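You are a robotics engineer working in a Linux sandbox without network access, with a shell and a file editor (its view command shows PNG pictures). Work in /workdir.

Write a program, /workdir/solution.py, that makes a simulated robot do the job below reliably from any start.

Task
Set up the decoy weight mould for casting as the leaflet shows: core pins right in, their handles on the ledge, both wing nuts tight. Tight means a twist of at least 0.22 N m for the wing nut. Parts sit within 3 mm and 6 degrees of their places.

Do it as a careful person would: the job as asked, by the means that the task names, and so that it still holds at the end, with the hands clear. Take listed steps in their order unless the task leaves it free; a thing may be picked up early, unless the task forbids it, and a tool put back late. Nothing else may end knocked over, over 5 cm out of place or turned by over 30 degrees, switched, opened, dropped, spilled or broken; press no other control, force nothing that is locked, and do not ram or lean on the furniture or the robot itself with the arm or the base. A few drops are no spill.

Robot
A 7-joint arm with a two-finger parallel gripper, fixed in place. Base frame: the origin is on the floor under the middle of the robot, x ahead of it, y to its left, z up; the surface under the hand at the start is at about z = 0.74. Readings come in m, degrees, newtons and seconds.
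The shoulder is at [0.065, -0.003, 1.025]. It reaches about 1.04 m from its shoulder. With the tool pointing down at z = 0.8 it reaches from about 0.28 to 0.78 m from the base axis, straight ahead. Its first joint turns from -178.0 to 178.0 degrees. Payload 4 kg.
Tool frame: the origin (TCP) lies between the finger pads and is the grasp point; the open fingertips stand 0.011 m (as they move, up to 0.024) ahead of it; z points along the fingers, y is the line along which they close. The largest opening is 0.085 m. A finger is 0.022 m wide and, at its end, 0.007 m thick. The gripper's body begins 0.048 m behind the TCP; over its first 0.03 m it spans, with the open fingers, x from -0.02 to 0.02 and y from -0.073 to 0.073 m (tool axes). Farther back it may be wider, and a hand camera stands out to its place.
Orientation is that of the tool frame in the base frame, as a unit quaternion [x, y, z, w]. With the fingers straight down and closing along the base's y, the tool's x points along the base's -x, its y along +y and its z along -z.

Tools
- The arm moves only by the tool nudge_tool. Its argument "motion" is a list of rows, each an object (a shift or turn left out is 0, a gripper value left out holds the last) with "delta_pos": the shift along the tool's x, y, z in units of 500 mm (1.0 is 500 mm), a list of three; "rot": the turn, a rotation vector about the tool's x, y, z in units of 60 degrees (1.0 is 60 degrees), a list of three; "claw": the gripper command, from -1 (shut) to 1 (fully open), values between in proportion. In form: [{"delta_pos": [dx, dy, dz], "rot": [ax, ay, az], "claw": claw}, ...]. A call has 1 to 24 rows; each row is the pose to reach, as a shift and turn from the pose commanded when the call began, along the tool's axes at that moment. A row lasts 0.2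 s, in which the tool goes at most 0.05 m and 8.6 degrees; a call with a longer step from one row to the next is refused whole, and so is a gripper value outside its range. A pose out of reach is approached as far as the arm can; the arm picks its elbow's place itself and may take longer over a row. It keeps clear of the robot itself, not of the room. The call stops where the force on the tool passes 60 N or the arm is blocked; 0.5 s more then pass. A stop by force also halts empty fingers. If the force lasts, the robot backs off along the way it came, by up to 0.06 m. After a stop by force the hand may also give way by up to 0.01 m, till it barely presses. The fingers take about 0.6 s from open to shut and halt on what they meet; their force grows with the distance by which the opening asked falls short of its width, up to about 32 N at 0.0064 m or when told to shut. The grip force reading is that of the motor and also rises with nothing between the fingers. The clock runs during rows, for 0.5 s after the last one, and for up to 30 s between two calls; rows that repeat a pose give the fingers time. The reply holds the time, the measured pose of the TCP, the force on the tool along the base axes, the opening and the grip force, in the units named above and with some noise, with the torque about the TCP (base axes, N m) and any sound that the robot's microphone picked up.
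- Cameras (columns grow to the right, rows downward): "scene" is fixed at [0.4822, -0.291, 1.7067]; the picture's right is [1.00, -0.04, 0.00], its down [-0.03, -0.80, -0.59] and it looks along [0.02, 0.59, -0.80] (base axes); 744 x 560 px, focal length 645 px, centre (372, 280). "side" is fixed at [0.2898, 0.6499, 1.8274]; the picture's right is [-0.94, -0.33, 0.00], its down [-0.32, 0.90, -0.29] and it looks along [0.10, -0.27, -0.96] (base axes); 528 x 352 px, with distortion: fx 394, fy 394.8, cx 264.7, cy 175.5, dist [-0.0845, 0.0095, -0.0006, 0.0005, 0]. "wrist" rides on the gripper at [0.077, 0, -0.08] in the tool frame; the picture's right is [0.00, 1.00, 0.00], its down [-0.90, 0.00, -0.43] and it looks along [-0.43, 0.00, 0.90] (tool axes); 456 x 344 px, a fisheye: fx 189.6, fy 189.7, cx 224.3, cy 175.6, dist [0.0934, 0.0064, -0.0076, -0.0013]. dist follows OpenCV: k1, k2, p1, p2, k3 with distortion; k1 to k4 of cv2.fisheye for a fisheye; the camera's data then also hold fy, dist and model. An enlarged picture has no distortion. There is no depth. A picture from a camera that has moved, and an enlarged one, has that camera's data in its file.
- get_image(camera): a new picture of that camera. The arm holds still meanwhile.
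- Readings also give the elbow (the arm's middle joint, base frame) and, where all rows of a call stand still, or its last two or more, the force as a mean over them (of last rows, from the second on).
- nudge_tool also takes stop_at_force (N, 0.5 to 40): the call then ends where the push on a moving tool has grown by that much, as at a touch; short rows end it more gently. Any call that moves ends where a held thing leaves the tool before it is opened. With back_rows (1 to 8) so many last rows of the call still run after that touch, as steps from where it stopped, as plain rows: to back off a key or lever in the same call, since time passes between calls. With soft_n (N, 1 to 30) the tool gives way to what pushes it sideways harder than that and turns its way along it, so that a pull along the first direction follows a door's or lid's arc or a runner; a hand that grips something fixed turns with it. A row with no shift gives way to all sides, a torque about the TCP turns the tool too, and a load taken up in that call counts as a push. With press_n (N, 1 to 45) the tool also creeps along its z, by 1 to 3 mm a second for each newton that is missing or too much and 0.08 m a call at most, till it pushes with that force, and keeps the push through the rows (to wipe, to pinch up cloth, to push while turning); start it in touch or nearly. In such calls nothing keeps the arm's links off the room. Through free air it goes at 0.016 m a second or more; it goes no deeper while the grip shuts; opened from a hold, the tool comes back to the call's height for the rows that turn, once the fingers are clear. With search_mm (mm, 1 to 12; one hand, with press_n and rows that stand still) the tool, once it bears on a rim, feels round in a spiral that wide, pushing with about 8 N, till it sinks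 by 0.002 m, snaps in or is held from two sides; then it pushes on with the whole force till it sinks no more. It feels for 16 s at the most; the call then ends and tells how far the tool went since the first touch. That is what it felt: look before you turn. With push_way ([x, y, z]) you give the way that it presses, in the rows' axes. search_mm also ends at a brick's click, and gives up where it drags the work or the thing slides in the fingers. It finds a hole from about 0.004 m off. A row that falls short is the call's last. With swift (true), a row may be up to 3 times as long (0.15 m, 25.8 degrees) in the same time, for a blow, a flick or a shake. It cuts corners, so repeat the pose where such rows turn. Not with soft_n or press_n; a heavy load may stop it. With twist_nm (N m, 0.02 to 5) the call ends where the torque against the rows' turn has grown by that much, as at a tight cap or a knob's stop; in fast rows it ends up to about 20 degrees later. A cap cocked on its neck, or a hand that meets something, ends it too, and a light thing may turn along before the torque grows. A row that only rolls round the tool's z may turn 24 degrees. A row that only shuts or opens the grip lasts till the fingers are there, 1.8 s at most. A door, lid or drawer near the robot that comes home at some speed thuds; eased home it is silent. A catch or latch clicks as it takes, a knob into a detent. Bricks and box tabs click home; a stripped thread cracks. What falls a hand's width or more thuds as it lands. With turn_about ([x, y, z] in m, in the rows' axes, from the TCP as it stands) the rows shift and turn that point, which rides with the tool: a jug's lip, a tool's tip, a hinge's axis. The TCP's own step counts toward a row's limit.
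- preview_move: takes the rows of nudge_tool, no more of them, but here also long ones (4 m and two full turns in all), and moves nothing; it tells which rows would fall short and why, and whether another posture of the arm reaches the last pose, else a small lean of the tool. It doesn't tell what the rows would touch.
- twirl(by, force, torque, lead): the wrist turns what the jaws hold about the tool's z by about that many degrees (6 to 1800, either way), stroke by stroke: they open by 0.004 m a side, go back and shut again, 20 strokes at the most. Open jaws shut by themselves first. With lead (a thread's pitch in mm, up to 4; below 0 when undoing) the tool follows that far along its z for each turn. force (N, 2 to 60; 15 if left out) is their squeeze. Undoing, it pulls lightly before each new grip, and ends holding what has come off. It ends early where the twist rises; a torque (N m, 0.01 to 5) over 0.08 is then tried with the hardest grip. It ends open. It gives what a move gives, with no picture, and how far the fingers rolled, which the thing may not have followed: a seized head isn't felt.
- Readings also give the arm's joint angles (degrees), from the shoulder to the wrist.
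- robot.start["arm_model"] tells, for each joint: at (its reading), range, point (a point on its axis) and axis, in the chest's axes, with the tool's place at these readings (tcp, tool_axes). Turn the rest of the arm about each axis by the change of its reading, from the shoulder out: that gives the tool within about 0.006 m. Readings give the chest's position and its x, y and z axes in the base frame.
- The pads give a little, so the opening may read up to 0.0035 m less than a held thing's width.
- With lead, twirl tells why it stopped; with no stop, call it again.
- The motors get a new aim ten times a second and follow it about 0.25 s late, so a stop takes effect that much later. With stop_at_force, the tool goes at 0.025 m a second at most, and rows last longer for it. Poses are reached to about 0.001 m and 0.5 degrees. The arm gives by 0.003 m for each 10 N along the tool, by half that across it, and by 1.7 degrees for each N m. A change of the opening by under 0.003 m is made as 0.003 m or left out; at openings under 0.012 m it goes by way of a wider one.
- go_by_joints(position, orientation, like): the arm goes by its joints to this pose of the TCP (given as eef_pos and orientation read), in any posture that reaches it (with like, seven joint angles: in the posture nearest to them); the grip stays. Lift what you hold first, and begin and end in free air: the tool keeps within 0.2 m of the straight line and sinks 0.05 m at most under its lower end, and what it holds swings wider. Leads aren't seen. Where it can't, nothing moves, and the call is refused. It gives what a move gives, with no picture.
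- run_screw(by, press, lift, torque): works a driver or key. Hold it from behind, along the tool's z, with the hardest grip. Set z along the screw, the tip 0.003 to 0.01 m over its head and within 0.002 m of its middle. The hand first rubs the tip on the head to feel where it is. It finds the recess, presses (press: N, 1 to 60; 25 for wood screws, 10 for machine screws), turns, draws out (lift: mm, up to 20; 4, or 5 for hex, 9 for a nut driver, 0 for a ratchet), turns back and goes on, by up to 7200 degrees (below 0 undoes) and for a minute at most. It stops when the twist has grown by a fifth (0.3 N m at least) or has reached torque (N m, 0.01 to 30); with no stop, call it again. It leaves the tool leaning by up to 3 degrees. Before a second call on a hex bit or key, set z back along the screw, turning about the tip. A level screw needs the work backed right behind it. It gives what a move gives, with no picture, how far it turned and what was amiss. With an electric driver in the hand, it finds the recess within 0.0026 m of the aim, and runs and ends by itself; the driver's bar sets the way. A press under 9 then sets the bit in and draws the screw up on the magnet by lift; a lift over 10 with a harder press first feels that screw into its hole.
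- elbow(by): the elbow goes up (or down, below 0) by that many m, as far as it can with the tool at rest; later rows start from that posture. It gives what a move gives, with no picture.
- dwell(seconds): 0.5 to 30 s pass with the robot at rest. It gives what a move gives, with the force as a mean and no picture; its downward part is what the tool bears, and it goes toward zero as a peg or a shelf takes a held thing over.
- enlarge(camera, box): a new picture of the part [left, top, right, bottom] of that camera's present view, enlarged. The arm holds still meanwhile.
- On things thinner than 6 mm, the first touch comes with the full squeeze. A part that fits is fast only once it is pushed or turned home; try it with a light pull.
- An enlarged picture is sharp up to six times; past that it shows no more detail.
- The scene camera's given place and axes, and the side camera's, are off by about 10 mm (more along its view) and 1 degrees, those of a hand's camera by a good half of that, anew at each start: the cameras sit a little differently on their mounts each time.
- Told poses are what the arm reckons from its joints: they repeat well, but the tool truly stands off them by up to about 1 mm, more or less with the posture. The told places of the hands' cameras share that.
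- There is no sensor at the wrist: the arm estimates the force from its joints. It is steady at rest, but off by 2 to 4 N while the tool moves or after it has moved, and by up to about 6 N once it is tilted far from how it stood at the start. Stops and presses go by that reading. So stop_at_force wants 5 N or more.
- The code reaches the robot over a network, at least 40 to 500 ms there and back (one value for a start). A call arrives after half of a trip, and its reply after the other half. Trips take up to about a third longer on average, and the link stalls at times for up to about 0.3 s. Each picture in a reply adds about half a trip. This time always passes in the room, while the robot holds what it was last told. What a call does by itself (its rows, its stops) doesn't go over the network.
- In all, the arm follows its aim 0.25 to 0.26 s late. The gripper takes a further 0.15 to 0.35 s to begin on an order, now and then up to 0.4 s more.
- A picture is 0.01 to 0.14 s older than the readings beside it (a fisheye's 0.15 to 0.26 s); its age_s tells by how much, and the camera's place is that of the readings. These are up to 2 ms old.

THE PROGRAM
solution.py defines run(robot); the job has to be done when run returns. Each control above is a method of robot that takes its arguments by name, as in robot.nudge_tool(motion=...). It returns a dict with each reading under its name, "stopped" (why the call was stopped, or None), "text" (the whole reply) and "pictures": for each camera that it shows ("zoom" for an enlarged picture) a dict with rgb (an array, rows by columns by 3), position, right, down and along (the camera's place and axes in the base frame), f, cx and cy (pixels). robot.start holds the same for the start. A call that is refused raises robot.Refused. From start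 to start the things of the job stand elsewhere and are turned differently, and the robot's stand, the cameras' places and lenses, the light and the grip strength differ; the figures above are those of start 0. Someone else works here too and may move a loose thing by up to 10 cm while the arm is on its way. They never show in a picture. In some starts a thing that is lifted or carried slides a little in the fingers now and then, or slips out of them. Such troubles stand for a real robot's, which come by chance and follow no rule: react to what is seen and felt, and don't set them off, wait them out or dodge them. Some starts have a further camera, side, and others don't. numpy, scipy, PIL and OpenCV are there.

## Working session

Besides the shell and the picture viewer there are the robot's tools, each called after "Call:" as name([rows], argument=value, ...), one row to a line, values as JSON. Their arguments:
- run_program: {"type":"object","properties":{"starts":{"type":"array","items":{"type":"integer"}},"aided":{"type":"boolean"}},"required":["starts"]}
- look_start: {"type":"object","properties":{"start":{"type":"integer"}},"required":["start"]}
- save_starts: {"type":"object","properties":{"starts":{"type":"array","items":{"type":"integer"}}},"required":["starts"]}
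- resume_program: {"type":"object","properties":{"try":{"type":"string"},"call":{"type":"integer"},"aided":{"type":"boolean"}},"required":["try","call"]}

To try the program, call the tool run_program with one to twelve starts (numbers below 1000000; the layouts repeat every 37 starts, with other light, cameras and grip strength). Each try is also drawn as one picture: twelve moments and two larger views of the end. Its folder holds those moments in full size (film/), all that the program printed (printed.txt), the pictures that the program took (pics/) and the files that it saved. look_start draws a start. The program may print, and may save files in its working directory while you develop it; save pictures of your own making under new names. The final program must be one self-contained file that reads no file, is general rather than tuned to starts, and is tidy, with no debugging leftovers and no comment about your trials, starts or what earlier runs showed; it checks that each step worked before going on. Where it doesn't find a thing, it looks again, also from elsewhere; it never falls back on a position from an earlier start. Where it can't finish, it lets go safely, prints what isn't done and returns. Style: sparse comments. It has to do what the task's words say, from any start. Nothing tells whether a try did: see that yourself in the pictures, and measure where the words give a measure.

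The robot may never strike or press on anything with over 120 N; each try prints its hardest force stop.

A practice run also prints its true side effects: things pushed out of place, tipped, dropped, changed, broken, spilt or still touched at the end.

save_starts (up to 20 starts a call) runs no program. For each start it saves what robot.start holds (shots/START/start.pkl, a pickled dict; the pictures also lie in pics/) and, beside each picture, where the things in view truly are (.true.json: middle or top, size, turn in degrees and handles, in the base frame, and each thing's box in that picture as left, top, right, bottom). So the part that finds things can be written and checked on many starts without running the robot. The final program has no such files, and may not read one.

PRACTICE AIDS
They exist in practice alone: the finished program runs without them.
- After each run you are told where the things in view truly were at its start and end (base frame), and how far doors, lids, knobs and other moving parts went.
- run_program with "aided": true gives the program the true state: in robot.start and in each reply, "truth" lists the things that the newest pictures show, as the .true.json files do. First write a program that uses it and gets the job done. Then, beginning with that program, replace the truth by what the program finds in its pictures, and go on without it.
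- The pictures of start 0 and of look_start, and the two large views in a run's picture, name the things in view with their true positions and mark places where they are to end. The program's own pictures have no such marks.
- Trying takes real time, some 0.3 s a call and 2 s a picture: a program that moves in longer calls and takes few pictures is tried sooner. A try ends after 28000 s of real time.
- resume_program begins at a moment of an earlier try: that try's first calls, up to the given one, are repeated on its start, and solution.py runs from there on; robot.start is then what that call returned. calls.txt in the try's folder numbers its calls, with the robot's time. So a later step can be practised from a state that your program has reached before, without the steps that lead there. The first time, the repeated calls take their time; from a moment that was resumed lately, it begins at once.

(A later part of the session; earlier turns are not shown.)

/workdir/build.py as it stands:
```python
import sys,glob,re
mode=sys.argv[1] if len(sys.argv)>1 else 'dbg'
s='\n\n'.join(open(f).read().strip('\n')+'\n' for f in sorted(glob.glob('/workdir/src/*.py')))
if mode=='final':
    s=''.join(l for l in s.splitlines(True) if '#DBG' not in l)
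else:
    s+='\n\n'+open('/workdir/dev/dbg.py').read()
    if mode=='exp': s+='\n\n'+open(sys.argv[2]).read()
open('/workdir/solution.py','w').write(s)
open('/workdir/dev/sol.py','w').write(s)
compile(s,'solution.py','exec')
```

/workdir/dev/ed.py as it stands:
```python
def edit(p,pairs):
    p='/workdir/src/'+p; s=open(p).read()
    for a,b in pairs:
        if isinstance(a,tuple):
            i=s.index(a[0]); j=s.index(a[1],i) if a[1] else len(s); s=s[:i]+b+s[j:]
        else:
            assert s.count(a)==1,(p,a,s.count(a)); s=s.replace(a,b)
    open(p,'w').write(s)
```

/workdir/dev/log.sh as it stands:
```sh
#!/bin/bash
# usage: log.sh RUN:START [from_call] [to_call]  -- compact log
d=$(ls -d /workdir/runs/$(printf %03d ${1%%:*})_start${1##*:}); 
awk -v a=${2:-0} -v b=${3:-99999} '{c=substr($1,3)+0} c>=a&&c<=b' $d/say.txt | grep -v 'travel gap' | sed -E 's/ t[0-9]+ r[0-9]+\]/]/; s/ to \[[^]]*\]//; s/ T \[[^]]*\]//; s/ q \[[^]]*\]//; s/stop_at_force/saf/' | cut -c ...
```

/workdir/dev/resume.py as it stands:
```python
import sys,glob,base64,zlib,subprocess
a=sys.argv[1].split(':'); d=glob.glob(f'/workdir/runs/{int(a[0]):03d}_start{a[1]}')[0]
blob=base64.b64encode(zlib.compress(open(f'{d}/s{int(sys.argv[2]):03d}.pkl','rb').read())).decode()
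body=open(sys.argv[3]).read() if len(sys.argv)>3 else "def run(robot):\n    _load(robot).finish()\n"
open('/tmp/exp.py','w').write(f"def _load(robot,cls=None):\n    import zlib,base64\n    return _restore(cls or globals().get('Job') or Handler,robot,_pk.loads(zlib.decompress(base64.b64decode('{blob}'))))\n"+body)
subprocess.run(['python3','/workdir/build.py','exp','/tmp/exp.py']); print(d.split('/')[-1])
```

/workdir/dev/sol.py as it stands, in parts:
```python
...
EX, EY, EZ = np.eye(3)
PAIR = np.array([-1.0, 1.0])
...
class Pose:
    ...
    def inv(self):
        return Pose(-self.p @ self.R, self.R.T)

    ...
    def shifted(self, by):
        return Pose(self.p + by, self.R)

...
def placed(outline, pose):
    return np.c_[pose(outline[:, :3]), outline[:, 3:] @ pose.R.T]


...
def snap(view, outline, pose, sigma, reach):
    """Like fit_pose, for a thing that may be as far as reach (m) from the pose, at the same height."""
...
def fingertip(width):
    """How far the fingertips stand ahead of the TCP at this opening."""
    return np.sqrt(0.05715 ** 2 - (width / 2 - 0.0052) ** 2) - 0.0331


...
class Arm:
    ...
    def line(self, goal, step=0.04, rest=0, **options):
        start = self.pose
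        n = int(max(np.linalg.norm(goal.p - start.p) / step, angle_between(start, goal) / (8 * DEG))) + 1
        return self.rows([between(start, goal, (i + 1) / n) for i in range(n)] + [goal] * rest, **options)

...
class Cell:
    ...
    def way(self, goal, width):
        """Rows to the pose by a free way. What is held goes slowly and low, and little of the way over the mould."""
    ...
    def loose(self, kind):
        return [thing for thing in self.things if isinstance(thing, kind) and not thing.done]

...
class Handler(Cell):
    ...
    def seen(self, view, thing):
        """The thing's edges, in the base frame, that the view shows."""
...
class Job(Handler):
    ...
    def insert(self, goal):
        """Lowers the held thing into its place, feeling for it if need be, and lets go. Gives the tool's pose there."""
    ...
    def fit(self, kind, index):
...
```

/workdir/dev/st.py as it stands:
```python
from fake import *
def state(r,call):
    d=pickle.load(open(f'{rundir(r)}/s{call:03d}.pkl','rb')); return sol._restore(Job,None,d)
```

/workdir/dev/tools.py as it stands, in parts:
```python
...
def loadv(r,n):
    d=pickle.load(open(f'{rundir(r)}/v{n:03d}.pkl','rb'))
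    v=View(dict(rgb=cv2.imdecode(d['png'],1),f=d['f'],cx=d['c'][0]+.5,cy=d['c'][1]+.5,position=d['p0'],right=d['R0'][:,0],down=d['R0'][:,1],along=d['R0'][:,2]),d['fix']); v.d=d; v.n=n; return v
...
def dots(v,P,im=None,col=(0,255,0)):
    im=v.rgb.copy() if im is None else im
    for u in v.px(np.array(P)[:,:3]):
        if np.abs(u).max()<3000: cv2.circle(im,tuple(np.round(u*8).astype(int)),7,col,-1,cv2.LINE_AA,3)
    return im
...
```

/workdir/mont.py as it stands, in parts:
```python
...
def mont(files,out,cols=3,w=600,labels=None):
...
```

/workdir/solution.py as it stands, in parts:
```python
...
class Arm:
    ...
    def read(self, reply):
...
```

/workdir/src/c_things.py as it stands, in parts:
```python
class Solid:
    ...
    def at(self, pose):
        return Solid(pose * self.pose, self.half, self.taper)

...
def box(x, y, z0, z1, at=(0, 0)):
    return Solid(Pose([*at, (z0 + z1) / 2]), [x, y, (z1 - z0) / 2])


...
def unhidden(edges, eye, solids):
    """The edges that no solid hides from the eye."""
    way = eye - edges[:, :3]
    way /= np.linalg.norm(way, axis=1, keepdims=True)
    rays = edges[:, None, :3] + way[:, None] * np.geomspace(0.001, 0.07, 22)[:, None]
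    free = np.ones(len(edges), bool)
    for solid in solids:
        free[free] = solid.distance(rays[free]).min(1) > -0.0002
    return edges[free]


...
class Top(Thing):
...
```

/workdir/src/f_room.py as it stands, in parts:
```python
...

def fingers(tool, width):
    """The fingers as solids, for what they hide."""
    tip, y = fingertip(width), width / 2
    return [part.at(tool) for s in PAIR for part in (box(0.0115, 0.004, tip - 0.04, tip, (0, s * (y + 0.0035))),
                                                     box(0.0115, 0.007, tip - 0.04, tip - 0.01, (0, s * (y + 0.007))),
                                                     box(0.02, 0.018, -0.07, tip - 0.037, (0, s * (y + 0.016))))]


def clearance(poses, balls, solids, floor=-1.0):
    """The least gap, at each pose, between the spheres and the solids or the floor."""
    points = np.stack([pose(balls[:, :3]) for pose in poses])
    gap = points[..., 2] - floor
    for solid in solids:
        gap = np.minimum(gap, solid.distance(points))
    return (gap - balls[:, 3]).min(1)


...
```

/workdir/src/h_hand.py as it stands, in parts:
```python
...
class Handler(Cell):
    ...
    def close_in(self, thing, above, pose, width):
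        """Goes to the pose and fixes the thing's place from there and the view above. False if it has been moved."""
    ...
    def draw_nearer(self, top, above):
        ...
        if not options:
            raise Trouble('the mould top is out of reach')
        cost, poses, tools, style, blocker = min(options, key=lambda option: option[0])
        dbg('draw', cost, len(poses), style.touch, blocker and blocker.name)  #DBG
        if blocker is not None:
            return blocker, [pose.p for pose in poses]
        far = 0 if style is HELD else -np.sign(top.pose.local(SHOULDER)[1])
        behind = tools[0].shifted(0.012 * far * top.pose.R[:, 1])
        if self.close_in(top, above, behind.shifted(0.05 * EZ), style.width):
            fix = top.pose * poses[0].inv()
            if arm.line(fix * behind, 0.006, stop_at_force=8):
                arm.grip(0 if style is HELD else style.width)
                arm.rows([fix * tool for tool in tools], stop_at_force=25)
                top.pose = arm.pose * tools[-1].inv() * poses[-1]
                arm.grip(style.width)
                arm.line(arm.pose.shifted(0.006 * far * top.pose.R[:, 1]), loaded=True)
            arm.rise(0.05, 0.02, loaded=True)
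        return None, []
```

View /workdir/m1.png

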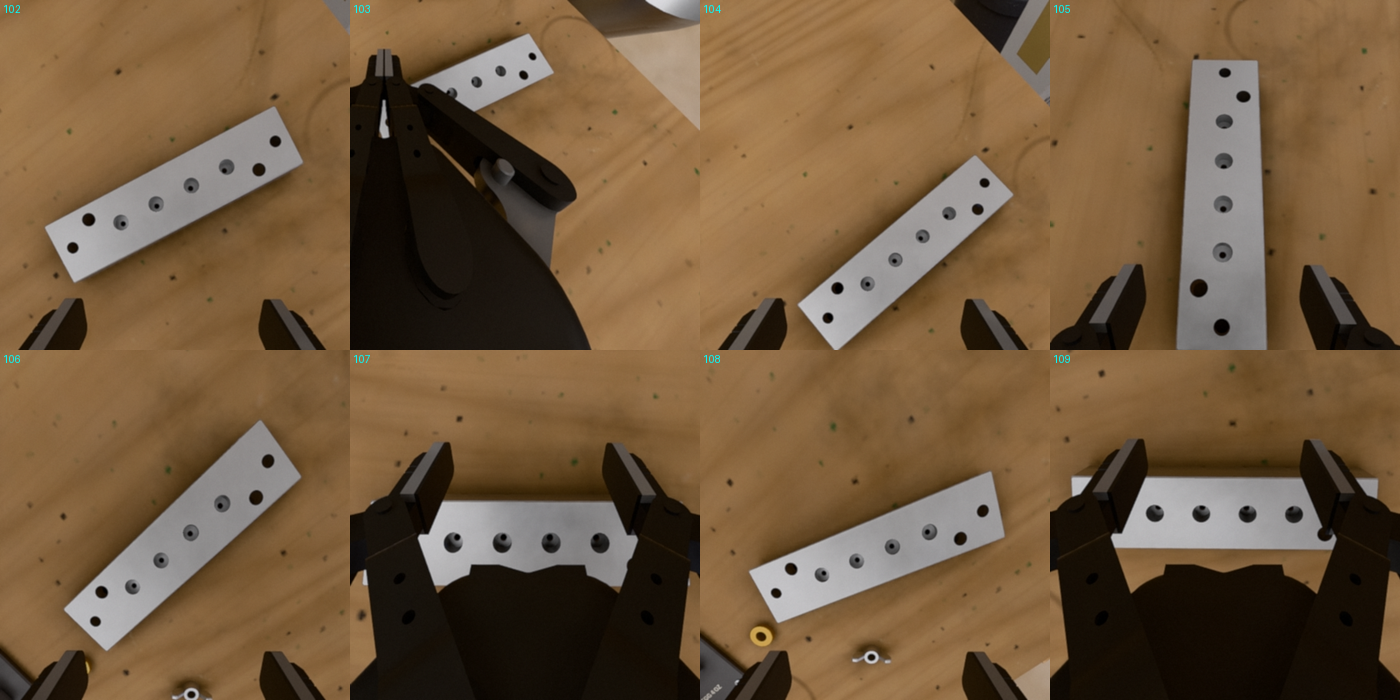

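```bash
cd /workdir && grep -H "'stop_at_force': 25" runs/0[2-4]*/say.txt | sed -E 's#runs/##; s#/say.txt:##; s/ t[0-9]+ r[0-9]+\]/]/; s/\{.*\} to \[[^]]*\]//; s/ T \[[^]]*\]//; s/: the force.*//' | awk '{n++} /stopped/{s++; print} END{print n,s}' | cut -c1-200; cat dev/fake.py | head -40
```

```text
027_start119[c186] rows 23  err [89.9,50.7,12.] [11.7,-14.1,-21.4] F [-2.2,0.5,-1.4] w 0.0803 q [1,34,51,39] stopped in row 15
029_start161[c161] rows 13  err [28.7,48.7,9.] [1.4,-8.2,3.1] F [0.,0.1,1.4] w 0 q [14,30,52,5] stopped in row 9
029_start193[c190] rows 19  err [117.3,-41.2,12.] [-10.1,-18.3,27.1] F [-0.5,1.2,-1.] w 0.0804 q [27,33,46,-12] stopped in row 8
029_start193[c201] rows 13  err [79.5,6.2,7.9] [4.2,-10.5,-33.5] F [-1.,0.9,-1.4] w 0.0804 q [4,32,55,8] stopped in row 7
029_start193[c211] rows 9  err [41.1,12.9,3.6] [2.3,-3.6,-17.9] F [-1.3,-0.3,0.1] w 0.0804 q [-2,32,64,28] stopped in row 6
029_start200[c157] rows 11  err [60.4,-67.7,8.] [-7.5,-13.4,-38.4] F [1.,1.6,-1.1] w 0.0804 q [7,34,43,9] stopped in row 4
029_start200[c167] rows 9  err [14.7,-7.2,4.9] [-0.5,-2.7,-5.9] F [1.9,0.7,0.1] w 0.0804 q [-4,32,60,43] stopped in row 9
031_start230[c113] rows 13  err [56.9,-12.9,12.1] [-4.4,-10.8,11.7] F [-0.6,-0.7,-0.9] w 0.08 q [38,34,38,-21] stopped in row 9
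035_start309[c158] rows 13  err [50.,67.7,9.8] [2.6,-14.3,3.9] F [-0.5,-0.1,-0.2] w 0 q [21,34,44,10] stopped in row 6
035_start309[c181] rows 9  err [32.4,29.8,9.9] [3.7,-7.1,8.2] F [-0.2,0.4,-0.4] w 0.0803 q [-10,37,50,42] stopped in row 6
038_start304[c183] rows 23  err [107.9,55.4,12.4] [12.8,-17.6,-25.6] F [0.,-1.3,0.4] w 0.0799 q [4,36,45,36] stopped in row 13
038_start311[c156] rows 11  err [59.3,-62.9,10.4] [-6.6,-13.2,-36.4] F [-1.,1.1,-1.5] w 0.0803 q [-11,33,44,4] stopped in row 4
038_start346[c157] rows 13  err [47.3,63.6,10.3] [1.7,-11.2,4.] F [0.2,0.5,-3.1] w 0 q [18,32,46,8] stopped in row 7
049_start378[c189] rows 23  err [116.1,56.9,14.7] [13.9,-19.3,-27.5] F [-1.2,1.3,0.5] w 0.0806 q [2,37,42,34] stopped in row 12
049_start383[c240] rows 13  err [48.2,65.4,10.5] [1.9,-11.6,3.7] F [-1.1,-0.8,-1.] w 0 q [14,33,44,6] stopped in row 7
049_start383[c260] rows 11  err [50.2,32.5,10.7] [2.3,-11.4,24.6] F [-0.4,-1.3,-0.6] w 0.08 q [7,44,46,38] stopped in row 7
049_start384[c170] rows 9  err [46.5,26.1,6.5] [4.9,-6.5,-11.1] F [-0.3,-1.9,-0.1] w 0.0803 q [14,31,59,37] stopped in row 5
57 17
from tools import *
LAY=pickle.load(open('/workdir/dev/layouts.pkl','rb'))
def fake(i,cls=None):
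    c=object.__new__(cls or Handler); L=LAY[i]
    c.bench=BENCH; c.base=Base(Pose(*L['base'])); c.leaflet=Leaflet(Pose(*L['foot'])); c.base.done=c.leaflet.done=True
    c.things=[c.base,c.leaflet]; c.held=c.inside=c.lost=c.before=None; c.spots=np.zeros((0,3)); c.most_strain=STRAIN; c.setbacks=0
    K={k.name:k for k in KINDS}
    for u in L['things']:
        k=K.get(u['name'])
        if k is None: continue
        p=flat([*u['centre'][:2],u['foot_top_z'][0]],u['yaw']*DEG)
        if k is Core: p=p*Pose([0,-.0275,0])
        c.things.append(k(p,0,1.5))
    return c
def draw(c,extra=(),S=500):
    im=np.full((int(1.5*S),int(1.4*S),3),235,np.uint8); f=lambda p:(int((p[0]+.3)*S),int((1.0-p[1])*S))
    for r in (.3,.72): cv2.circle(im,f(SHOULDER),int(r*S),(180,180,180),1)
    for t in c.things:
        col={Top:(0,0,255),Base:(0,0,0),Leaflet:(0,160,0),Block:(200,200,100)}.get(type(t),(200,0,0))
        for s in t.shape()[:3 if not isinstance(t,Leaflet) else 1]:
            P=s.pose(np.array(list(itertools.product(*[(-h,h) for h in s.half]))))
            cv2.polylines(im,[cv2.convexHull(np.array([f(p) for p in P]))],True,col,1)
    for pose in extra:
        cv2.polylines(im,[np.array([f(p) for p in pose(np.array([[.105,.026,0],[-.105,.026,0],[-.105,-.026,0],[.105,-.026,0]]))])],True,(255,0,255),1)
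    return im
if __name__=='__main__':
    ims=[]
    for i in range(20):
        c=fake(i); t=c.loose(Top)
        if not t: print(i,'no top'); continue
        t=t[0]; M=c.base.pose; d=t.pose.p-SHOULDER
        plan=c.plan(t,[M*flat([0,0,0],a*DEG) for a in (0,180)],.046)
        print(i,'r %.3f'%np.hypot(*d[:2]),'angle from radial %.0f'%(wrap(bearing(t.pose.R[:,0])-bearing(d),np.pi)/DEG),'mould r %.3f'%apart(M.p,SHOULDER),'ang %.0f'%(wrap(bearing(M.R[:,0])-bearing(M.p-SHOULDER),np.pi)/DEG),'lean %.0f'%(np.linalg.norm(attitude(plan[0])[0])/DEG) if plan else 'NONE')
        if not plan: ims.append((i,draw(c)))
    mont.mont([a[1] for a in ims],'/workdir/m1.png',4,460,labels=[str(a[0]) for a in ims])
```

```bash
cd /workdir && cp -r src /tmp/src_bak9 && cat > dev/t_hide.py <<'EOF'
from st import *
import importlib
r='49:383'
job=state(r,185)
top=job.loose(Top)[0]
ims=[]
for n in (57,59,61,71,80,94):
    v=loadv(r,n); job.arm.width=0.08
    e=job.seen(v,top); shape=placed(e,top.pose.inv())
    out=[]
    for dx in ([0,0,0],[0.02,0,0],[0.05,0.03,0],[-0.03,0.05,0]):
        t=Top(top.pose.shifted(np.array(dx))); job.things.remove(top); job.things.append(t)
        s=placed(job.seen(v,t),t.pose.inv())
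        out.append((len(s),round(snap(v,lambda eye:s,t.pose,[0.001,0.001,0,0,0,0.03],0.004)[1],2)))
        job.things.remove(t); job.things.append(top)
    print(n,out); ims.append(dots(v,e))
mont.mont(ims[:2],'/workdir/m1.png',2,500)
EOF
python3 build.py && cd dev && python3 t_hide.py && cd .. && python3 - <<'EOF'
import sys; sys.path.insert(0,'dev')
from ed import edit
edit('c_things.py',[("""    way /= np.linalg.norm(way, axis=1, keepdims=True)
    rays = edges[:, None, :3] + way[:, None] * np.geomspace(0.001, 0.07, 22)[:, None]
""","""    length = np.linalg.norm(way, axis=1, keepdims=True)
    rays = edges[:, None, :3] + way[:, None] * np.minimum(np.geomspace(0.001, 0.128, 25) / length, 1)[..., None]
""")])
edit('f_room.py',[(("def fingers(tool, width):","def clearance("),'''def fingers(tool, width):
    """The fingers and the palm as solids, for what they hide."""
    tip, y = fingertip(width), width / 2
    parts = [part for s in PAIR for part in (box(0.0115, 0.004, tip - 0.04, tip, (0, s * (y + 0.0035))),
                                             box(0.0115, 0.007, tip - 0.04, tip - 0.01, (0, s * (y + 0.007))),
                                             box(0.02, 0.018, -0.07, tip - 0.037, (0, s * (y + 0.016))))]
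    return [part.at(tool) for part in parts + [box(0.03, 0.04, -0.085, -0.053)]]


''')])
EOF
python3 build.py && cd dev && python3 t_hide.py
```

```text
57 [(146, 0.12), (128, 0.08), (166, 0.12), (129, 0.13)]
59 [(140, 0.15), (131, 0.1), (172, 0.09), (128, 0.14)]
61 [(136, 0.13), (122, 0.08), (171, 0.15), (128, 0.08)]
71 [(145, 0.19), (131, 0.06), (175, 0.1), (128, 0.14)]
80 [(138, 0.14), (131, 0.08), (172, 0.12), (128, 0.14)]
94 [(143, 0.16), (126, 0.11), (170, 0.1), (128, 0.08)]
57 [(0, 0.0), (23, 0.06), (116, 0.04), (0, 0.0)]
59 [(0, 0.0), (25, 0.12), (130, 0.04), (0, 0.0)]
61 [(0, 0.0), (24, 0.08), (132, 0.06), (0, 0.0)]
71 [(0, 0.0), (23, 0.01), (125, 0.04), (0, 0.0)]
80 [(0, 0.0), (26, 0.15), (130, 0.06), (0, 0.0)]
94 [(0, 0.0), (22, 0.09), (118, 0.05), (0, 0.0)]
```

View /workdir/m1.png

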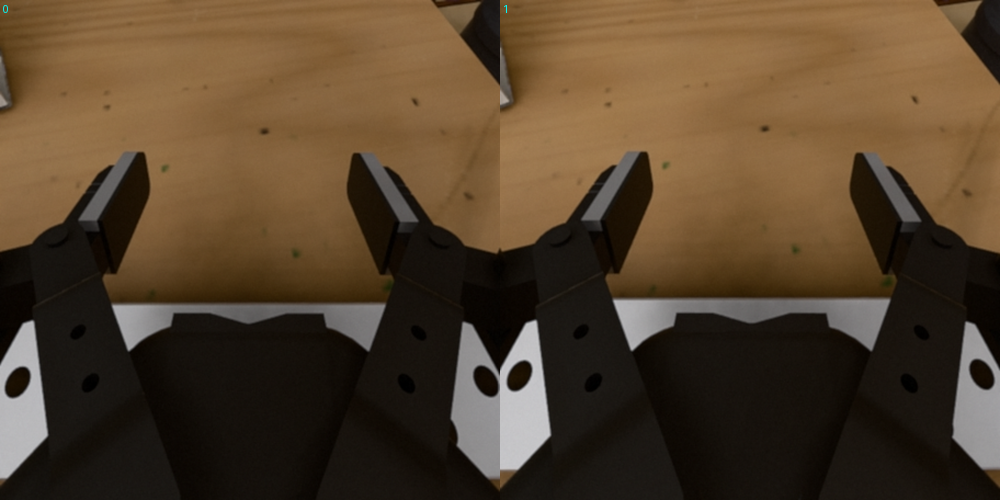

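```bash
cd /workdir && cp /tmp/src_bak9/c_things.py /tmp/src_bak9/f_room.py src/ && python3 - <<'EOF'
import sys; sys.path.insert(0,'dev')
from ed import edit
edit('h_hand.py',[("""        if self.close_in(top, above, behind.shifted(0.05 * EZ), style.width):
            fix = top.pose * poses[0].inv()
""","""        if self.close_in(top, above, behind.shifted(0.05 * behind.R[:, 2] / behind.R[2, 2]), style.width):
            fix = top.pose * poses[0].inv()
            arm.line(fix * behind.shifted(0.05 * EZ), 0.02, rest=1)
""")])
EOF
cat > /tmp/e3.py <<'EOF'
def run(robot):
    job = _load(robot)
    job.fit(Top, 0)
    print('done')
EOF
python3 dev/resume.py 49:383 185 /tmp/e3.py
```

```text
049_start383
```

Call:
resume_program(try="049_start383", call=185)

```text
start 383: the program ran to its end; ended at 395 s after 31 calls; force stops 0; side effects: none; picture: runs/050_start383/film.png
truly, at the start (base frame, m): guide pin middle [0.38, 0.537, 0.76], turned -34.0 degrees; guide pin middle [0.463, 0.481, 0.76], turned -34.0 degrees; core pin middle [0.276, 0.511, 0.748], turned 63.0 degrees; pouring cup middle [0.577, 0.464, 0.755], turned 18.0 degrees; core pin middle [0.3, 0.405, 0.748], turned -20.0 degrees; pouring cup middle [0.536, 0.576, 0.755], turned 179.0 degrees; core pin middle [0.364, 0.383, 0.748], turned -38.0 degrees; pouring cup middle [0.526, 0.23, 0.755], turned -47.0 degrees; core pin middle [0.421, 0.263, 0.748], turned -13.0 degrees; pouring cup middle [0.489, 0.301, 0.755], turned -42.0 degrees; mould top middle [0.954, 0.085, 0.751], turned -56.0 degrees; brass collar middle [0.74, 0.164, 0.744], turned 66.0 degrees; brass collar middle [0.628, 0.158, 0.744], turned 174.0 degrees; wing nut middle [0.587, 0.129, 0.75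], turned 156.0 degrees; wing nut middle [0.727, 0.054, 0.75], turned -89.0 degrees
truly, at the end (base frame, m): guide pin middle [0.683, 0.259, 0.766], turned -63.0 degrees; guide pin middle [0.604, 0.377, 0.766], turned -49.0 degrees; core pin middle [0.666, 0.272, 0.766], turned -45.0 degrees; pouring cup middle [0.577, 0.464, 0.755], turned 18.0 degrees; core pin middle [0.643, 0.294, 0.766], turned -45.0 degrees; pouring cup middle [0.536, 0.576, 0.755], turned 179.0 degrees; core pin middle [0.62, 0.317, 0.766], turned -45.0 degrees; pouring cup middle [0.526, 0.23, 0.755], turned -47.0 degrees; core pin middle [0.597, 0.34, 0.766], turned -45.0 degrees; pouring cup middle [0.489, 0.301, 0.755], turned -42.0 degrees; mould top middle [0.643, 0.318, 0.777], turned 135.0 degrees; brass collar middle [0.74, 0.164, 0.744], turned 66.0 degrees; brass collar middle [0.628, 0.158, 0.744], turned 174.0 degrees; wing nut middle [0.587, 0.129, 0.75], turned 156.0 degrees; wing nut middle [0.727, 0.054, 0.75], turned -89.0 degrees; decoy weight mould leaflet middle [0.834, 0.481, 0.873], turned -26.0 degrees
done
```

```bash
cd /workdir; W=170 dev/log.sh 50:383 | grep -E "standoff|draw|saf|TROUBLE|confirm|scan"
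```

```text
[c187] scan 72 [('mould top', 0, [1.0, 0.75], [0.953, 0.085, 0.751])]
[c187] draw 0.8099 15 (0.026, 0) None
[c189] standoff 73 mould top snap [-0.17,-0.28,0.] 0.5308 both [0.43,0.04,-1.29,0.,0.,0.4] 0.6797 
[c191] rows 9 {'saf': 8} err [-0.3,-0.5,0.] [-0.1,-0.2,0.1] F [-1.2,-1.6,0.8] w 0.0803  
[c193] rows 15 {'saf': 25} err [3.6,-4.8,9.7] [-0.2,-0.4,-0.5] F [3.3,-2.4,7.2] w 0.0809  
[c199] scan 74 [('mould top', 0, [1.0, 0.73], [0.834, 0.078, 0.751]), ('brass collar', 0, [0.98, 0.67], [0.739, 0.163, 0.744]), ('wing nut', 0, [1.0, 0.61], [0.726, 0.054
[c201] standoff 75 mould top snap [0.17,0.07,0.] 0.6875 both [0.11,0.09,-0.01,0.,0.,0.21] 0.7276 
[c203] rows 5 {'saf': 8} err [0.4,0.1,0.3] [-0.2,-0.2,-0.2] F [-0.3,-0.9,-1.1] w 0.0699  
[c205] rows 5 {'saf': 20} err [0.2,-0.1,0.2] [-0.2,-0.,-0.4] F [-0.9,-0.4,-7.3] w 0.0519  
[c213] rows 23 {'saf': 7} err [-0.1,-0.1,1.3] [-0.1,-0.1,0.] F [0.1,-0.1,-2.2] w 0.0519  
[c216] confirm 78 mould top 0 [0.04,-0.67,-0.28] 0.6991 0.1 [0.3,-0.6,-0.8] 
```

```bash
cd /workdir && cp -r src /tmp/src_bak10 && python3 build.py final && wc -l solution.py && grep -nE "dbg|_STATE|_tick|_truth|open\(|truth|pickle|DBG" solution.py; awk 'length>120{print FILENAME": "FNR}' solution.py; python3 -m pyflakes solution.py 2>/dev/null; python3 -c "import ast;ast.parse(open('solution.py').read())"; grep -n "#" solution.py | cut -c1-140; cat src/b_view.py | grep -v DBG; sed -n 45,80p src/f_room.py
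```

```text
1997 solution.py
15:# Robot, in m. Hand measures are in the tool frame.
24:# Mould, from the middle of the lower half's face: x along it, y away from the ledge.
33:# The twist of a tight nut, 0.22 N m, plus the noise of a reading.
36:# Scores of a match by colours and edges, out of 2.
193:# An outline is an array of rows: a point on an edge, then the edge's direction.
347:# A way that a thing can lie: its pose over the bench, the turn in degrees after which it looks alike, and the
348:# marks that it shows, as (colour, points).
350:# Where the fingers take a thing, its width there, and how far the fingertips pass that point.
470:        # Squeezed by its wing tips, it tends to roll till the fingers meet its hub.
714:        # The flanks of steel mirror the bench.
738:        # On its side it rocks till one wing meets the bench.
741:    # A rough match does for a thing that lies, as it is stood up and looked at again.
787:    # A bent arm swings its elbow far out for a lean to the side.
1323:# Ways to slide the mould top: held by its near end, hooked by its far side, or swung inward by shut fingers behind
1324:# its near end. axis: the top's axis along which it is drawn. touch: where the fingertips meet it, along that axis and
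1325:# towards its near end. steps: how it may shift and turn in one row.
class View:
    """An undistorted picture; fix corrects the camera's told pose."""

    def __init__(self, picture, fix=None):
        self.rgb = np.ascontiguousarray(picture['rgb'][..., :3], np.uint8)
        self.f = picture['f']
        self.c = np.array([picture['cx'], picture['cy']]) - 0.5
        self.p0 = np.array(picture['position'], float)
        self.R0 = Rotation.from_matrix(np.array([picture[k] for k in ('right', 'down', 'along')]).T).as_matrix()
        self.tool = Pose(self.p0, self.R0) * Pose(CAM_AT, CAM_AXES).inv()
        self.edges = cv2.GaussianBlur(16 * np.sqrt(self.rgb.astype(np.float32) + 4), (0, 0), 0.8)
        self.correct(np.zeros(6) if fix is None else fix)

    def correct(self, fix):
        self.fix = fix
        self.cam = Pose(self.p0, self.R0) * Pose(fix[:3], turn(fix[3:6]))

    def px(self, points):
        q = self.cam.local(points)
        return q[..., :2] / np.maximum(q[..., 2:], 1e-3) * self.f + self.c

    def ray(self, uv):
        return np.insert((np.asarray(uv) - self.c) / self.f, 2, 1, axis=-1) @ self.cam.R.T

    def hit(self, uv, z):
        d = self.ray(uv)
        return self.cam.p + d * (z - self.cam.p[2]) / np.minimum(d[..., 2:], -0.05)

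    def inside(self, uv, margin=0):
        return ((uv >= margin) & (uv <= np.array(self.rgb.shape[1::-1]) - 1 - margin)).all(-1)

    def sample(self, image, uv):
        uv = np.clip(uv, -9999, 9999).astype(np.float32)
        grid = uv if uv.ndim == 3 else uv[:, None]
        out = cv2.remap(image, grid, None, cv2.INTER_LINEAR, borderMode=cv2.BORDER_REPLICATE)
        return out if uv.ndim == 3 else out[:, 0]

    def covered(self, solids, margin):
        """The pixels that the solids cover, each grown by the margin."""
        mask = np.zeros(self.rgb.shape[:2], np.uint8)
        for solid in solids:
            corners = np.clip(self.px(solid.corners(margin)), -20000, 20000).astype(np.int32)
            cv2.fillConvexPoly(mask, cv2.convexHull(corners), 1)
        return mask > 0

    def seek(self, uv, normal, span):
        """Offset along each normal to the strongest nearby edge, and its strength."""
        t = np.arange(-span - 1, span + 1.01, 0.5)
        profile = self.sample(self.edges, uv[:, None] + t[None, :, None] * normal[:, None])
        slope = np.linalg.norm(profile[:, 2:] - profile[:, :-2], axis=2)
        t = t[1:-1]
        i = np.argmax((slope * np.exp(-0.5 * (t / span) ** 2))[:, 1:-1], 1) + 1
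        a, b, c = (slope[np.arange(len(i)), i + k] for k in (-1, 0, 1))
        offset = t[i] + 0.5 * np.clip(0.5 * (a - c) / np.minimum(a - 2 * b + c, -1e-6), -1, 1)
        return offset, b * (self.inside(uv, 2) & (b >= a) & (b >= c))


class Plan:
    """A view as seen from straight above, true for things at the middle's height."""

    def __init__(self, view, middle, half, step):
        x, y = np.meshgrid(*[np.arange(-int(half / step), int(half / step) + 1) * step] * 2)
        self.points = middle + np.dstack([x, y, 0 * x])
        self.view, self.uv = view, view.px(self.points)
        self.seen = view.inside(self.uv)

    def of(self, image):
        return self.view.sample(image, self.uv)


# An outline is an array of rows: a point on an edge, then the edge's direction.
def arc(centre, r, n=32, start=0.0, end=2 * np.pi, ry=None):
    a = start + (np.arange(n) + 0.5) / n * (end - start)
    ry = r if ry is None else ry
    return np.c_[centre + np.c_[r * np.cos(a), ry * np.sin(a), 0 * a], -r * np.sin(a), ry * np.cos(a), 0 * a]


def segment(a, b, n=12):
    a, b = np.array(a, float), np.array(b, float)
    return np.c_[a + np.outer((np.arange(n) + 0.5) / n, b - a), np.tile(b - a, (n, 1))]


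def placed(outline, pose):
    return np.c_[pose(outline[:, :3]), outline[:, 3:] @ pose.R.T]


def traced(view, outline):
    uv = view.px(outline[:, :3])
    along = view.px(outline[:, :3] + 1e-3 * outline[:, 3:]) - uv
    along /= np.linalg.norm(along, axis=1, keepdims=True) + 1e-12
    return uv, np.c_[along[:, 1], -along[:, 0]]


def fit_edges(views, outlines, sigma, spans=(8, 6, 4, 3, 2, 2), start=None):
    """Finds x so that outlines(x), one per view, lie on edges. Gives x and the share that does."""
    sigma = np.array(sigma, float)
    x = np.zeros(len(sigma)) if start is None else np.array(start, float)
    free = np.nonzero(sigma)[0]
    for span in spans:
        traces = [traced(v, o) for v, o in zip(views, outlines(x))]
        found = [v.seek(uv, normal, span) for v, (uv, normal) in zip(views, traces)]
        visible = np.concatenate([v.inside(uv, 2) for v, (uv, _) in zip(views, traces)])
        uv, normal = (np.vstack(a) for a in zip(*traces))
        offset, strength = (np.concatenate(a) for a in zip(*found))
        J = np.zeros((len(uv), len(free)))
        for column, i in enumerate(free):
            moved = np.vstack([v.px(o[:, :3]) for v, o in zip(views, outlines(x + 1e-5 * np.eye(len(x))[i]))])
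            J[:, column] = ((moved - uv) * normal).sum(1) * sigma[i] / 1e-5
        trust, rest = np.clip(strength / 4 - 0.75, 0, 1), offset
        for k in range(6):
            w = trust / (1 + (rest / max(0.5, 0.5 * span * 0.7 ** k)) ** 2) ** 2
            step = np.linalg.solve(J.T @ (J * w[:, None]) + np.eye(len(free)),
                                   J.T @ (w * offset) - x[free] / sigma[free])
            rest = offset - J @ step
        x[free] += step * sigma[free]
    outlines(x)
    return x, float((trust * (np.abs(rest) < 1.2)).sum() / max(visible.sum(), 0.3 * len(visible)))


def fit_pose(views, outline, pose, sigma, spans=(8, 6, 4, 3, 2, 2)):
    """outline(eye) gives a thing's edges, in its own frame, as seen from the point eye."""
    shapes = [outline(pose.local(v.cam.p)) for v in views]
    x, share = fit_edges(views, lambda x: [placed(s, pose.nudged(x)) for s in shapes], sigma, spans)
    return pose.nudged(x), share


def slide(view, outline, span):
    """The shift in pixels, up to span each way, that lays an outline best on edges."""
    uv, normal = traced(view, outline)
    gx, gy = (cv2.Sobel(view.edges, -1, *d, scale=0.125) for d in ((1, 0), (0, 1)))
    votes = np.zeros((2 * span + 1, 2 * span + 1), np.float32)
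    for centre, (nx, ny) in zip(uv[view.inside(uv)], normal[view.inside(uv)]):
        a, b = (cv2.getRectSubPix(g[..., 1].copy(), votes.shape, tuple(centre)) for g in (gx, gy))
        votes += np.minimum(np.abs(a * nx + b * ny), 8)
    return np.array(cv2.minMaxLoc(cv2.GaussianBlur(votes, (0, 0), 1.5))[3]) - span


def snap(view, outline, pose, sigma, reach):
    """Like fit_pose, for a thing that may be as far as reach (m) from the pose, at the same height."""
    edges = placed(outline(pose.local(view.cam.p)), pose)
    if not len(edges):
        return pose, 0.0
    middle = edges[:, :3].mean(0)
    shift = slide(view, edges, int(reach * view.f / np.linalg.norm(middle - view.cam.p)) + 2)
    return fit_pose([view], outline, pose.shifted(view.hit(view.px(middle) + shift, middle[2]) - middle), sigma)
    """Poses along the same way, but evenly spread: a step or 8 degrees apart at the most."""
    cost = np.cumsum([0] + [max(gap_between(a, b) / step, angle_between(a, b) / (8 * DEG), 1e-6)
                            for a, b in zip(poses, poses[1:])])
    marks = np.interp(np.linspace(0, cost[-1], int(cost[-1]) + 2), cost, np.arange(len(poses)))
    return [between(poses[int(t)], poses[int(t) + 1], t % 1) for t in marks.clip(0, len(poses) - 1.000001)]


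def route(start, goal, roll, bow):
    """Poses from the start to the goal, round the robot and with an inward bow."""
    (lean0, _), (lean1, roll1) = attitude(start), attitude(goal)
    a, b = start.p - SHOULDER, goal.p - SHOULDER
    yaw0 = bearing(wrist_of(start) - SHOULDER) + roll
    yaw1 = yaw0 + roll1 - roll + wrap(bearing(wrist_of(goal) - SHOULDER) - bearing(wrist_of(start) - SHOULDER))

    def across(t):
        r = np.hypot(*a[:2]) * (1 - t) + np.hypot(*b[:2]) * t - bow * np.sqrt(4 * t * (1 - t))
        p = SHOULDER + r * heading(bearing(a) + t * wrap(bearing(b) - bearing(a))) + (a[2] + t * (b[2] - a[2])) * EZ
        return within_reach(Pose(p, downward(yaw0 + t * (yaw1 - yaw0), lean0 + t * (lean1 - lean0))))

    return spaced([across(t) for t in np.linspace(0, 1, 41)], 0.01)


def lifted(poses, balls, solids, margin, ends):
    """How much each pose must rise for a way between the ends' heights that keeps the margin and is nowhere steep."""
    along = np.cumsum([0] + [gap_between(a, b) for a, b in zip(poses, poses[1:])])
    rise, close = np.zeros(len(poses)), np.arange(len(poses))
    rise[[0, -1]] = np.maximum(ends - np.array([poses[0].p[2], poses[-1].p[2]]), 0)
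    for step in [0.006] * 10 + [0.02] * 5 + [0.2]:
        close = close[clearance([poses[i].shifted(rise[i] * EZ) for i in close], balls, solids) < margin[close]]
        if not len(close):
            break
        rise[close] += step
    return (rise - np.abs(along - along[:, None])).max(1)
```

```bash
cd /workdir && grep -v DBG src/d_spot.py | sed -n '1,70p;100,200p'; python3 - <<'EOF'
import ast,re
s=open('/workdir/solution.py').read(); t=ast.parse(s)
names=[n.name for n in ast.walk(t) if isinstance(n,(ast.FunctionDef,ast.ClassDef))]+[x.id for n in t.body if isinstance(n,ast.Assign) for tg in n.targets for x in ast.walk(tg) if isinstance(x,ast.Name)]
print('unused:',[n for n in set(names) if len(re.findall(r'\b'+n+r'\b',s))<2])
for f in ast.walk(t):
    if isinstance(f,ast.FunctionDef):
        st={x.id for x in ast.walk(f) if isinstance(x,ast.Name) and isinstance(x.ctx,ast.Store)}
        ld={x.id for x in ast.walk(f) if isinstance(x,ast.Name) and isinstance(x.ctx,ast.Load)}
        u=st-ld-{'_'}
        if u: print(f.name,u)
EOF
```

```text
def tones(view):
    """Log brightness and two log colour ratios of a view."""
    r, g, b = cv2.split(np.log(cv2.GaussianBlur(view.rgb.astype(np.float32), (0, 0), 0.7) + 8))
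    return cv2.merge([(r + g) / 2, r - g, g - b])


def rectangle(size, step, yaw, x0, x1, y0, y1):
    x, y = np.meshgrid(*[(np.arange(size) - size // 2) * step] * 2)
    u, v = x * np.cos(yaw) + y * np.sin(yaw), y * np.cos(yaw) - x * np.sin(yaw)
    inner = np.minimum(np.minimum(u - x0, x1 - u), np.minimum(v - y0, y1 - v))
    return np.clip(inner / step + 0.5, 0, 1).astype(np.float32)


def spot_base(view, middle, half, step, yaws):
    """Best match, in front of the robot, of a bright bar on a dark plate on wood: score and the mould's pose."""
    plan = Plan(view, middle, half, step)
    x, y, _ = np.moveaxis(plan.points - SHOULDER, -1, 0)
    workable = (x > 0.05) & (0.28 < np.hypot(x, y)) & (np.hypot(x, y) < 0.9)
    tone = plan.of(tones(view))
    light, warm = tone[..., 0], tone[..., 1] + tone[..., 2]
    size, best = 2 * int(0.17 / step) + 1, (-np.inf, None)
    for yaw in yaws:
        bar = rectangle(size, step, yaw, -0.105, 0.105, -0.026, 0.026)
        plate = rectangle(size, step, yaw, -0.13, 0.13, -0.072, 0.041)
        around = rectangle(size, step, yaw, -0.145, 0.145, -0.087, 0.056)
        bar, plate, around = (m / m.sum() for m in (bar, plate - bar, around - plate))

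        def mean(image, mask):
            return cv2.filter2D(image, -1, mask)

        score = np.minimum(mean(light, bar - plate), mean(light, around - plate) + 0.2)
        score = np.minimum(score, np.minimum(mean(warm, around - plate), mean(warm, around - bar))) + 0.3 * score
        score[~workable | (mean(plan.seen.astype(np.float32), plate) < 0.8)] = -9
        _, top, _, (column, row) = cv2.minMaxLoc(score)
        if top > best[0]:
            best = top, flat(plan.points[row, column], yaw)
    return best


def pads_outline(width):
    tip, edges = fingertip(width), []
    for s in (-1, 1):
        y0, y1, z0, z1 = s * (width / 2 + 0.0015), s * (width / 2 + 0.00657), tip - 0.03755, tip - 0.0035
        edges += [segment([0.011, y, z0 + 0.001], [0.011, y, z1 - 0.001], 16) for y in (y0, y1)]
        edges += [segment([0.011, y0, z], [0.011, y1, z], 8)[1:-1] for z in (z0, z1)]
    return np.vstack(edges)


def spot_leaflet(view, mould):
    """The pose of the middle of the leaflet's foot, from its white margin."""
    tone = tones(view)
    white = cv2.GaussianBlur(np.clip(tone[..., 0] - tone[..., 1] - np.abs(tone[..., 2]), 4, 6), (0, 0), 1)

    def rim(inset):
        low, high = inset / 0.297 * Leaflet.slant, 0.7 * Leaflet.slant
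        x = (Leaflet.half - inset) * EX
        return np.vstack([segment(low - x, low + x, 16), segment(low - x, high - x, 7), segment(low + x, high + x, 7)])

    x, y = np.meshgrid(np.arange(-0.3, 0.3, 0.008), np.arange(0.06, 0.42, 0.006))
    feet = mould(np.c_[x.ravel(), y.ravel(), np.full(x.size, -FACE)])
    best = -np.inf, None
    for yaw in bearing(mould.R[:, 0]) + np.arange(-45, 46, 2) * DEG:
        inner, outer = (view.sample(white, view.px(feet[:, None] + flat([0, 0, 0], yaw)(rim(d)[:, :3])))
                        for d in (0.008, -0.008))
        score = np.minimum(inner - outer, 0.8).mean(1)
        if score.max() > best[0]:
            best = score.max(), flat(feet[score.argmax()], yaw)
    pose, _ = fit_pose([view], lambda eye: rim(0), best[1], [0.01, 0.01, 0, 0, 0, 0.03], (5, 4, 3, 2))
    return best[0], pose



def marked(view, maps, marks, pose, shifts, least=0.45):
    """The shifts of the pose at which the marks have their colours, and how well they do."""
    worst, total = np.ones(len(shifts)), np.zeros(len(shifts))
    for colour, points in marks:
        if not len(shifts):
            break
        uv = view.px(shifts[:, None] + pose(points[:, :3]))
        seen = view.inside(uv)
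        share = (view.sample(maps[colour], uv) * seen).sum(1) / np.maximum(seen.sum(1), 0.6 * len(points))
        good = share >= least
        shifts, worst, total = shifts[good], np.minimum(worst, share)[good], (total + share)[good]
    return shifts, (worst + total / len(marks)) / 2


def spot(view, maps, kind, index, level, middle, half):
    """Things of a kind that, by their colours, lie in that way and at that level."""
    rest, period, marks = kind.rests[index]
    x, y = np.meshgrid(*[np.arange(-half, half, 0.003 if kind.size > 0.05 else 0.0012)] * 2)
    grid = np.c_[x.ravel() + middle[0], y.ravel() + middle[1], np.full(x.size, level)]
    colour, points = marks[0]
    centre = rest(points[:, :3].mean(0))
    blur = int(np.clip(1.4 * kind.size * view.f / np.linalg.norm(view.cam.p - middle), 6, 40))
    near = cv2.blur(maps[colour], (blur, blur))
    uv = view.px(grid + centre[2] * EZ)
    seen = view.inside(uv, 4)
    column, row = uv[seen].astype(int).T
    places = grid[seen][near[row, column] > 0.15]
    found = []
    for yaw in np.arange(0, max(period, 1), 3 if kind in (Top, Block, Core) else 12) * DEG:
        pose = flat([0, 0, 0], yaw) * rest.shifted(-centre * [1, 1, 0])
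        shifts, scores = marked(view, maps, marks, pose, places[::len(places) // 6000 + 1])
        found += [(score, *shift, yaw) for shift, score in zip(shifts, scores)]
    found, things = np.array(found).reshape(-1, 5), []
    while len(found) and len(things) < 10:
        best = found[found[:, 0].argmax()]
        close = np.hypot(*(found[:, 1:3] - best[1:3]).T) < max(1.3 * kind.size, 0.017)
        ties = found[close & (found[:, 0] > best[0] - 0.02)]
        turns = wrap(ties[:, 4] - best[4], max(period, 1) * DEG)
        pose = flat(ties[:, 1:4].mean(0), best[4] + turns[np.abs(turns) < 0.5].mean())
        things.append(kind(pose * rest.shifted(-centre * [1, 1, 0]), index, best[0]))
        found = found[~close]
    return things


def hidden(point, eye, solids, margin):
    ray = point + np.linspace(0, 1, 80)[:, None] * (eye - point)
    return any(solid.distance(ray).min() < margin for solid in solids)


def overlay(thing, view, image):
    """Lays the thing's silhouette on the patch of its colour. Gives that pose and how alike they are."""
    middle, best = thing.middle(), (0.0, thing.pose)
    centre, scale = view.px(middle), view.f / np.linalg.norm(view.cam.p - middle)
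    half, span = int(0.026 * scale), int(0.011 * scale)

    def crop(array, half):
        return cv2.warpAffine(np.float32(array), np.c_[np.eye(2), half - centre], (2 * half + 1,) * 2)

    image = cv2.GaussianBlur(crop(image, half + span), (0, 0), 0.0005 * scale) + 1e-3
    for yaw in np.arange(0, thing.rests[thing.rest].period, 6) * DEG:
        pose = flat(middle, yaw) * thing.pose.shifted(-middle)
        # The flanks of steel mirror the bench.
        shape, around = (crop(view.covered([solid.at(pose) for solid in thing.solids], margin), half)
                         for margin in (-0.001 * (thing.colour == 'steel'), 0.004))
        alike = cv2.matchTemplate(image, shape, cv2.TM_CCORR_NORMED, mask=around)
        _, score, _, shift = cv2.minMaxLoc(np.nan_to_num(alike, posinf=0))
        if score > best[0]:
            best = score, pose.shifted(view.hit(centre + shift - span, middle[2]) - middle)
    return best[1], best[0]


def rate(thing, view, maps):
    """Lays the thing on the view's edges and scores it by edges and colours."""
    _, period, marks = thing.rests[thing.rest]

    def tinted(pose):
        return marked(view, maps, marks, pose, np.zeros((1, 3)), 0)[1][0]

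    sigma = [0.002, 0.002, 0, 0, 0, 0.06 if period else 0]
    pose, alike = overlay(thing, view, maps[thing.colour]) if thing.round and thing.rest else (thing.pose, 0)
    if thing.glints:
        fits = [(pose, max(3 * (alike - 0.74) - 1.5 * (1 - tinted(pose)), 0))]
    else:
        fits = [snap(view, thing.outline, pose, sigma, 0.003), fit_pose([view], thing.outline, pose, sigma, (3, 2, 2))]
    if isinstance(thing, Nut) and thing.rest == 1:
        # On its side it rocks till one wing meets the bench.
        fits += [snap(view, thing.outline, pose * flat([0, 0, 0], rock), sigma, 0.003) for rock in 12 * DEG * PAIR]
    scores = [tinted(pose) + share for pose, share in fits]
    # A rough match does for a thing that lies, as it is stood up and looked at again.
    thing.pose, thing.share = fits[np.argmax(scores)]
    thing.score, thing.share = np.array([max(scores), thing.share]) + LENIENCE * bool(thing.rest)
unused: ['__call__', 'run', '__mul__']
run {'i'}
move {'attempt'}
close_in {'start', 'both'}
retrieve {'attempt'}
fetch {'attempt'}
sight {'share'}
```

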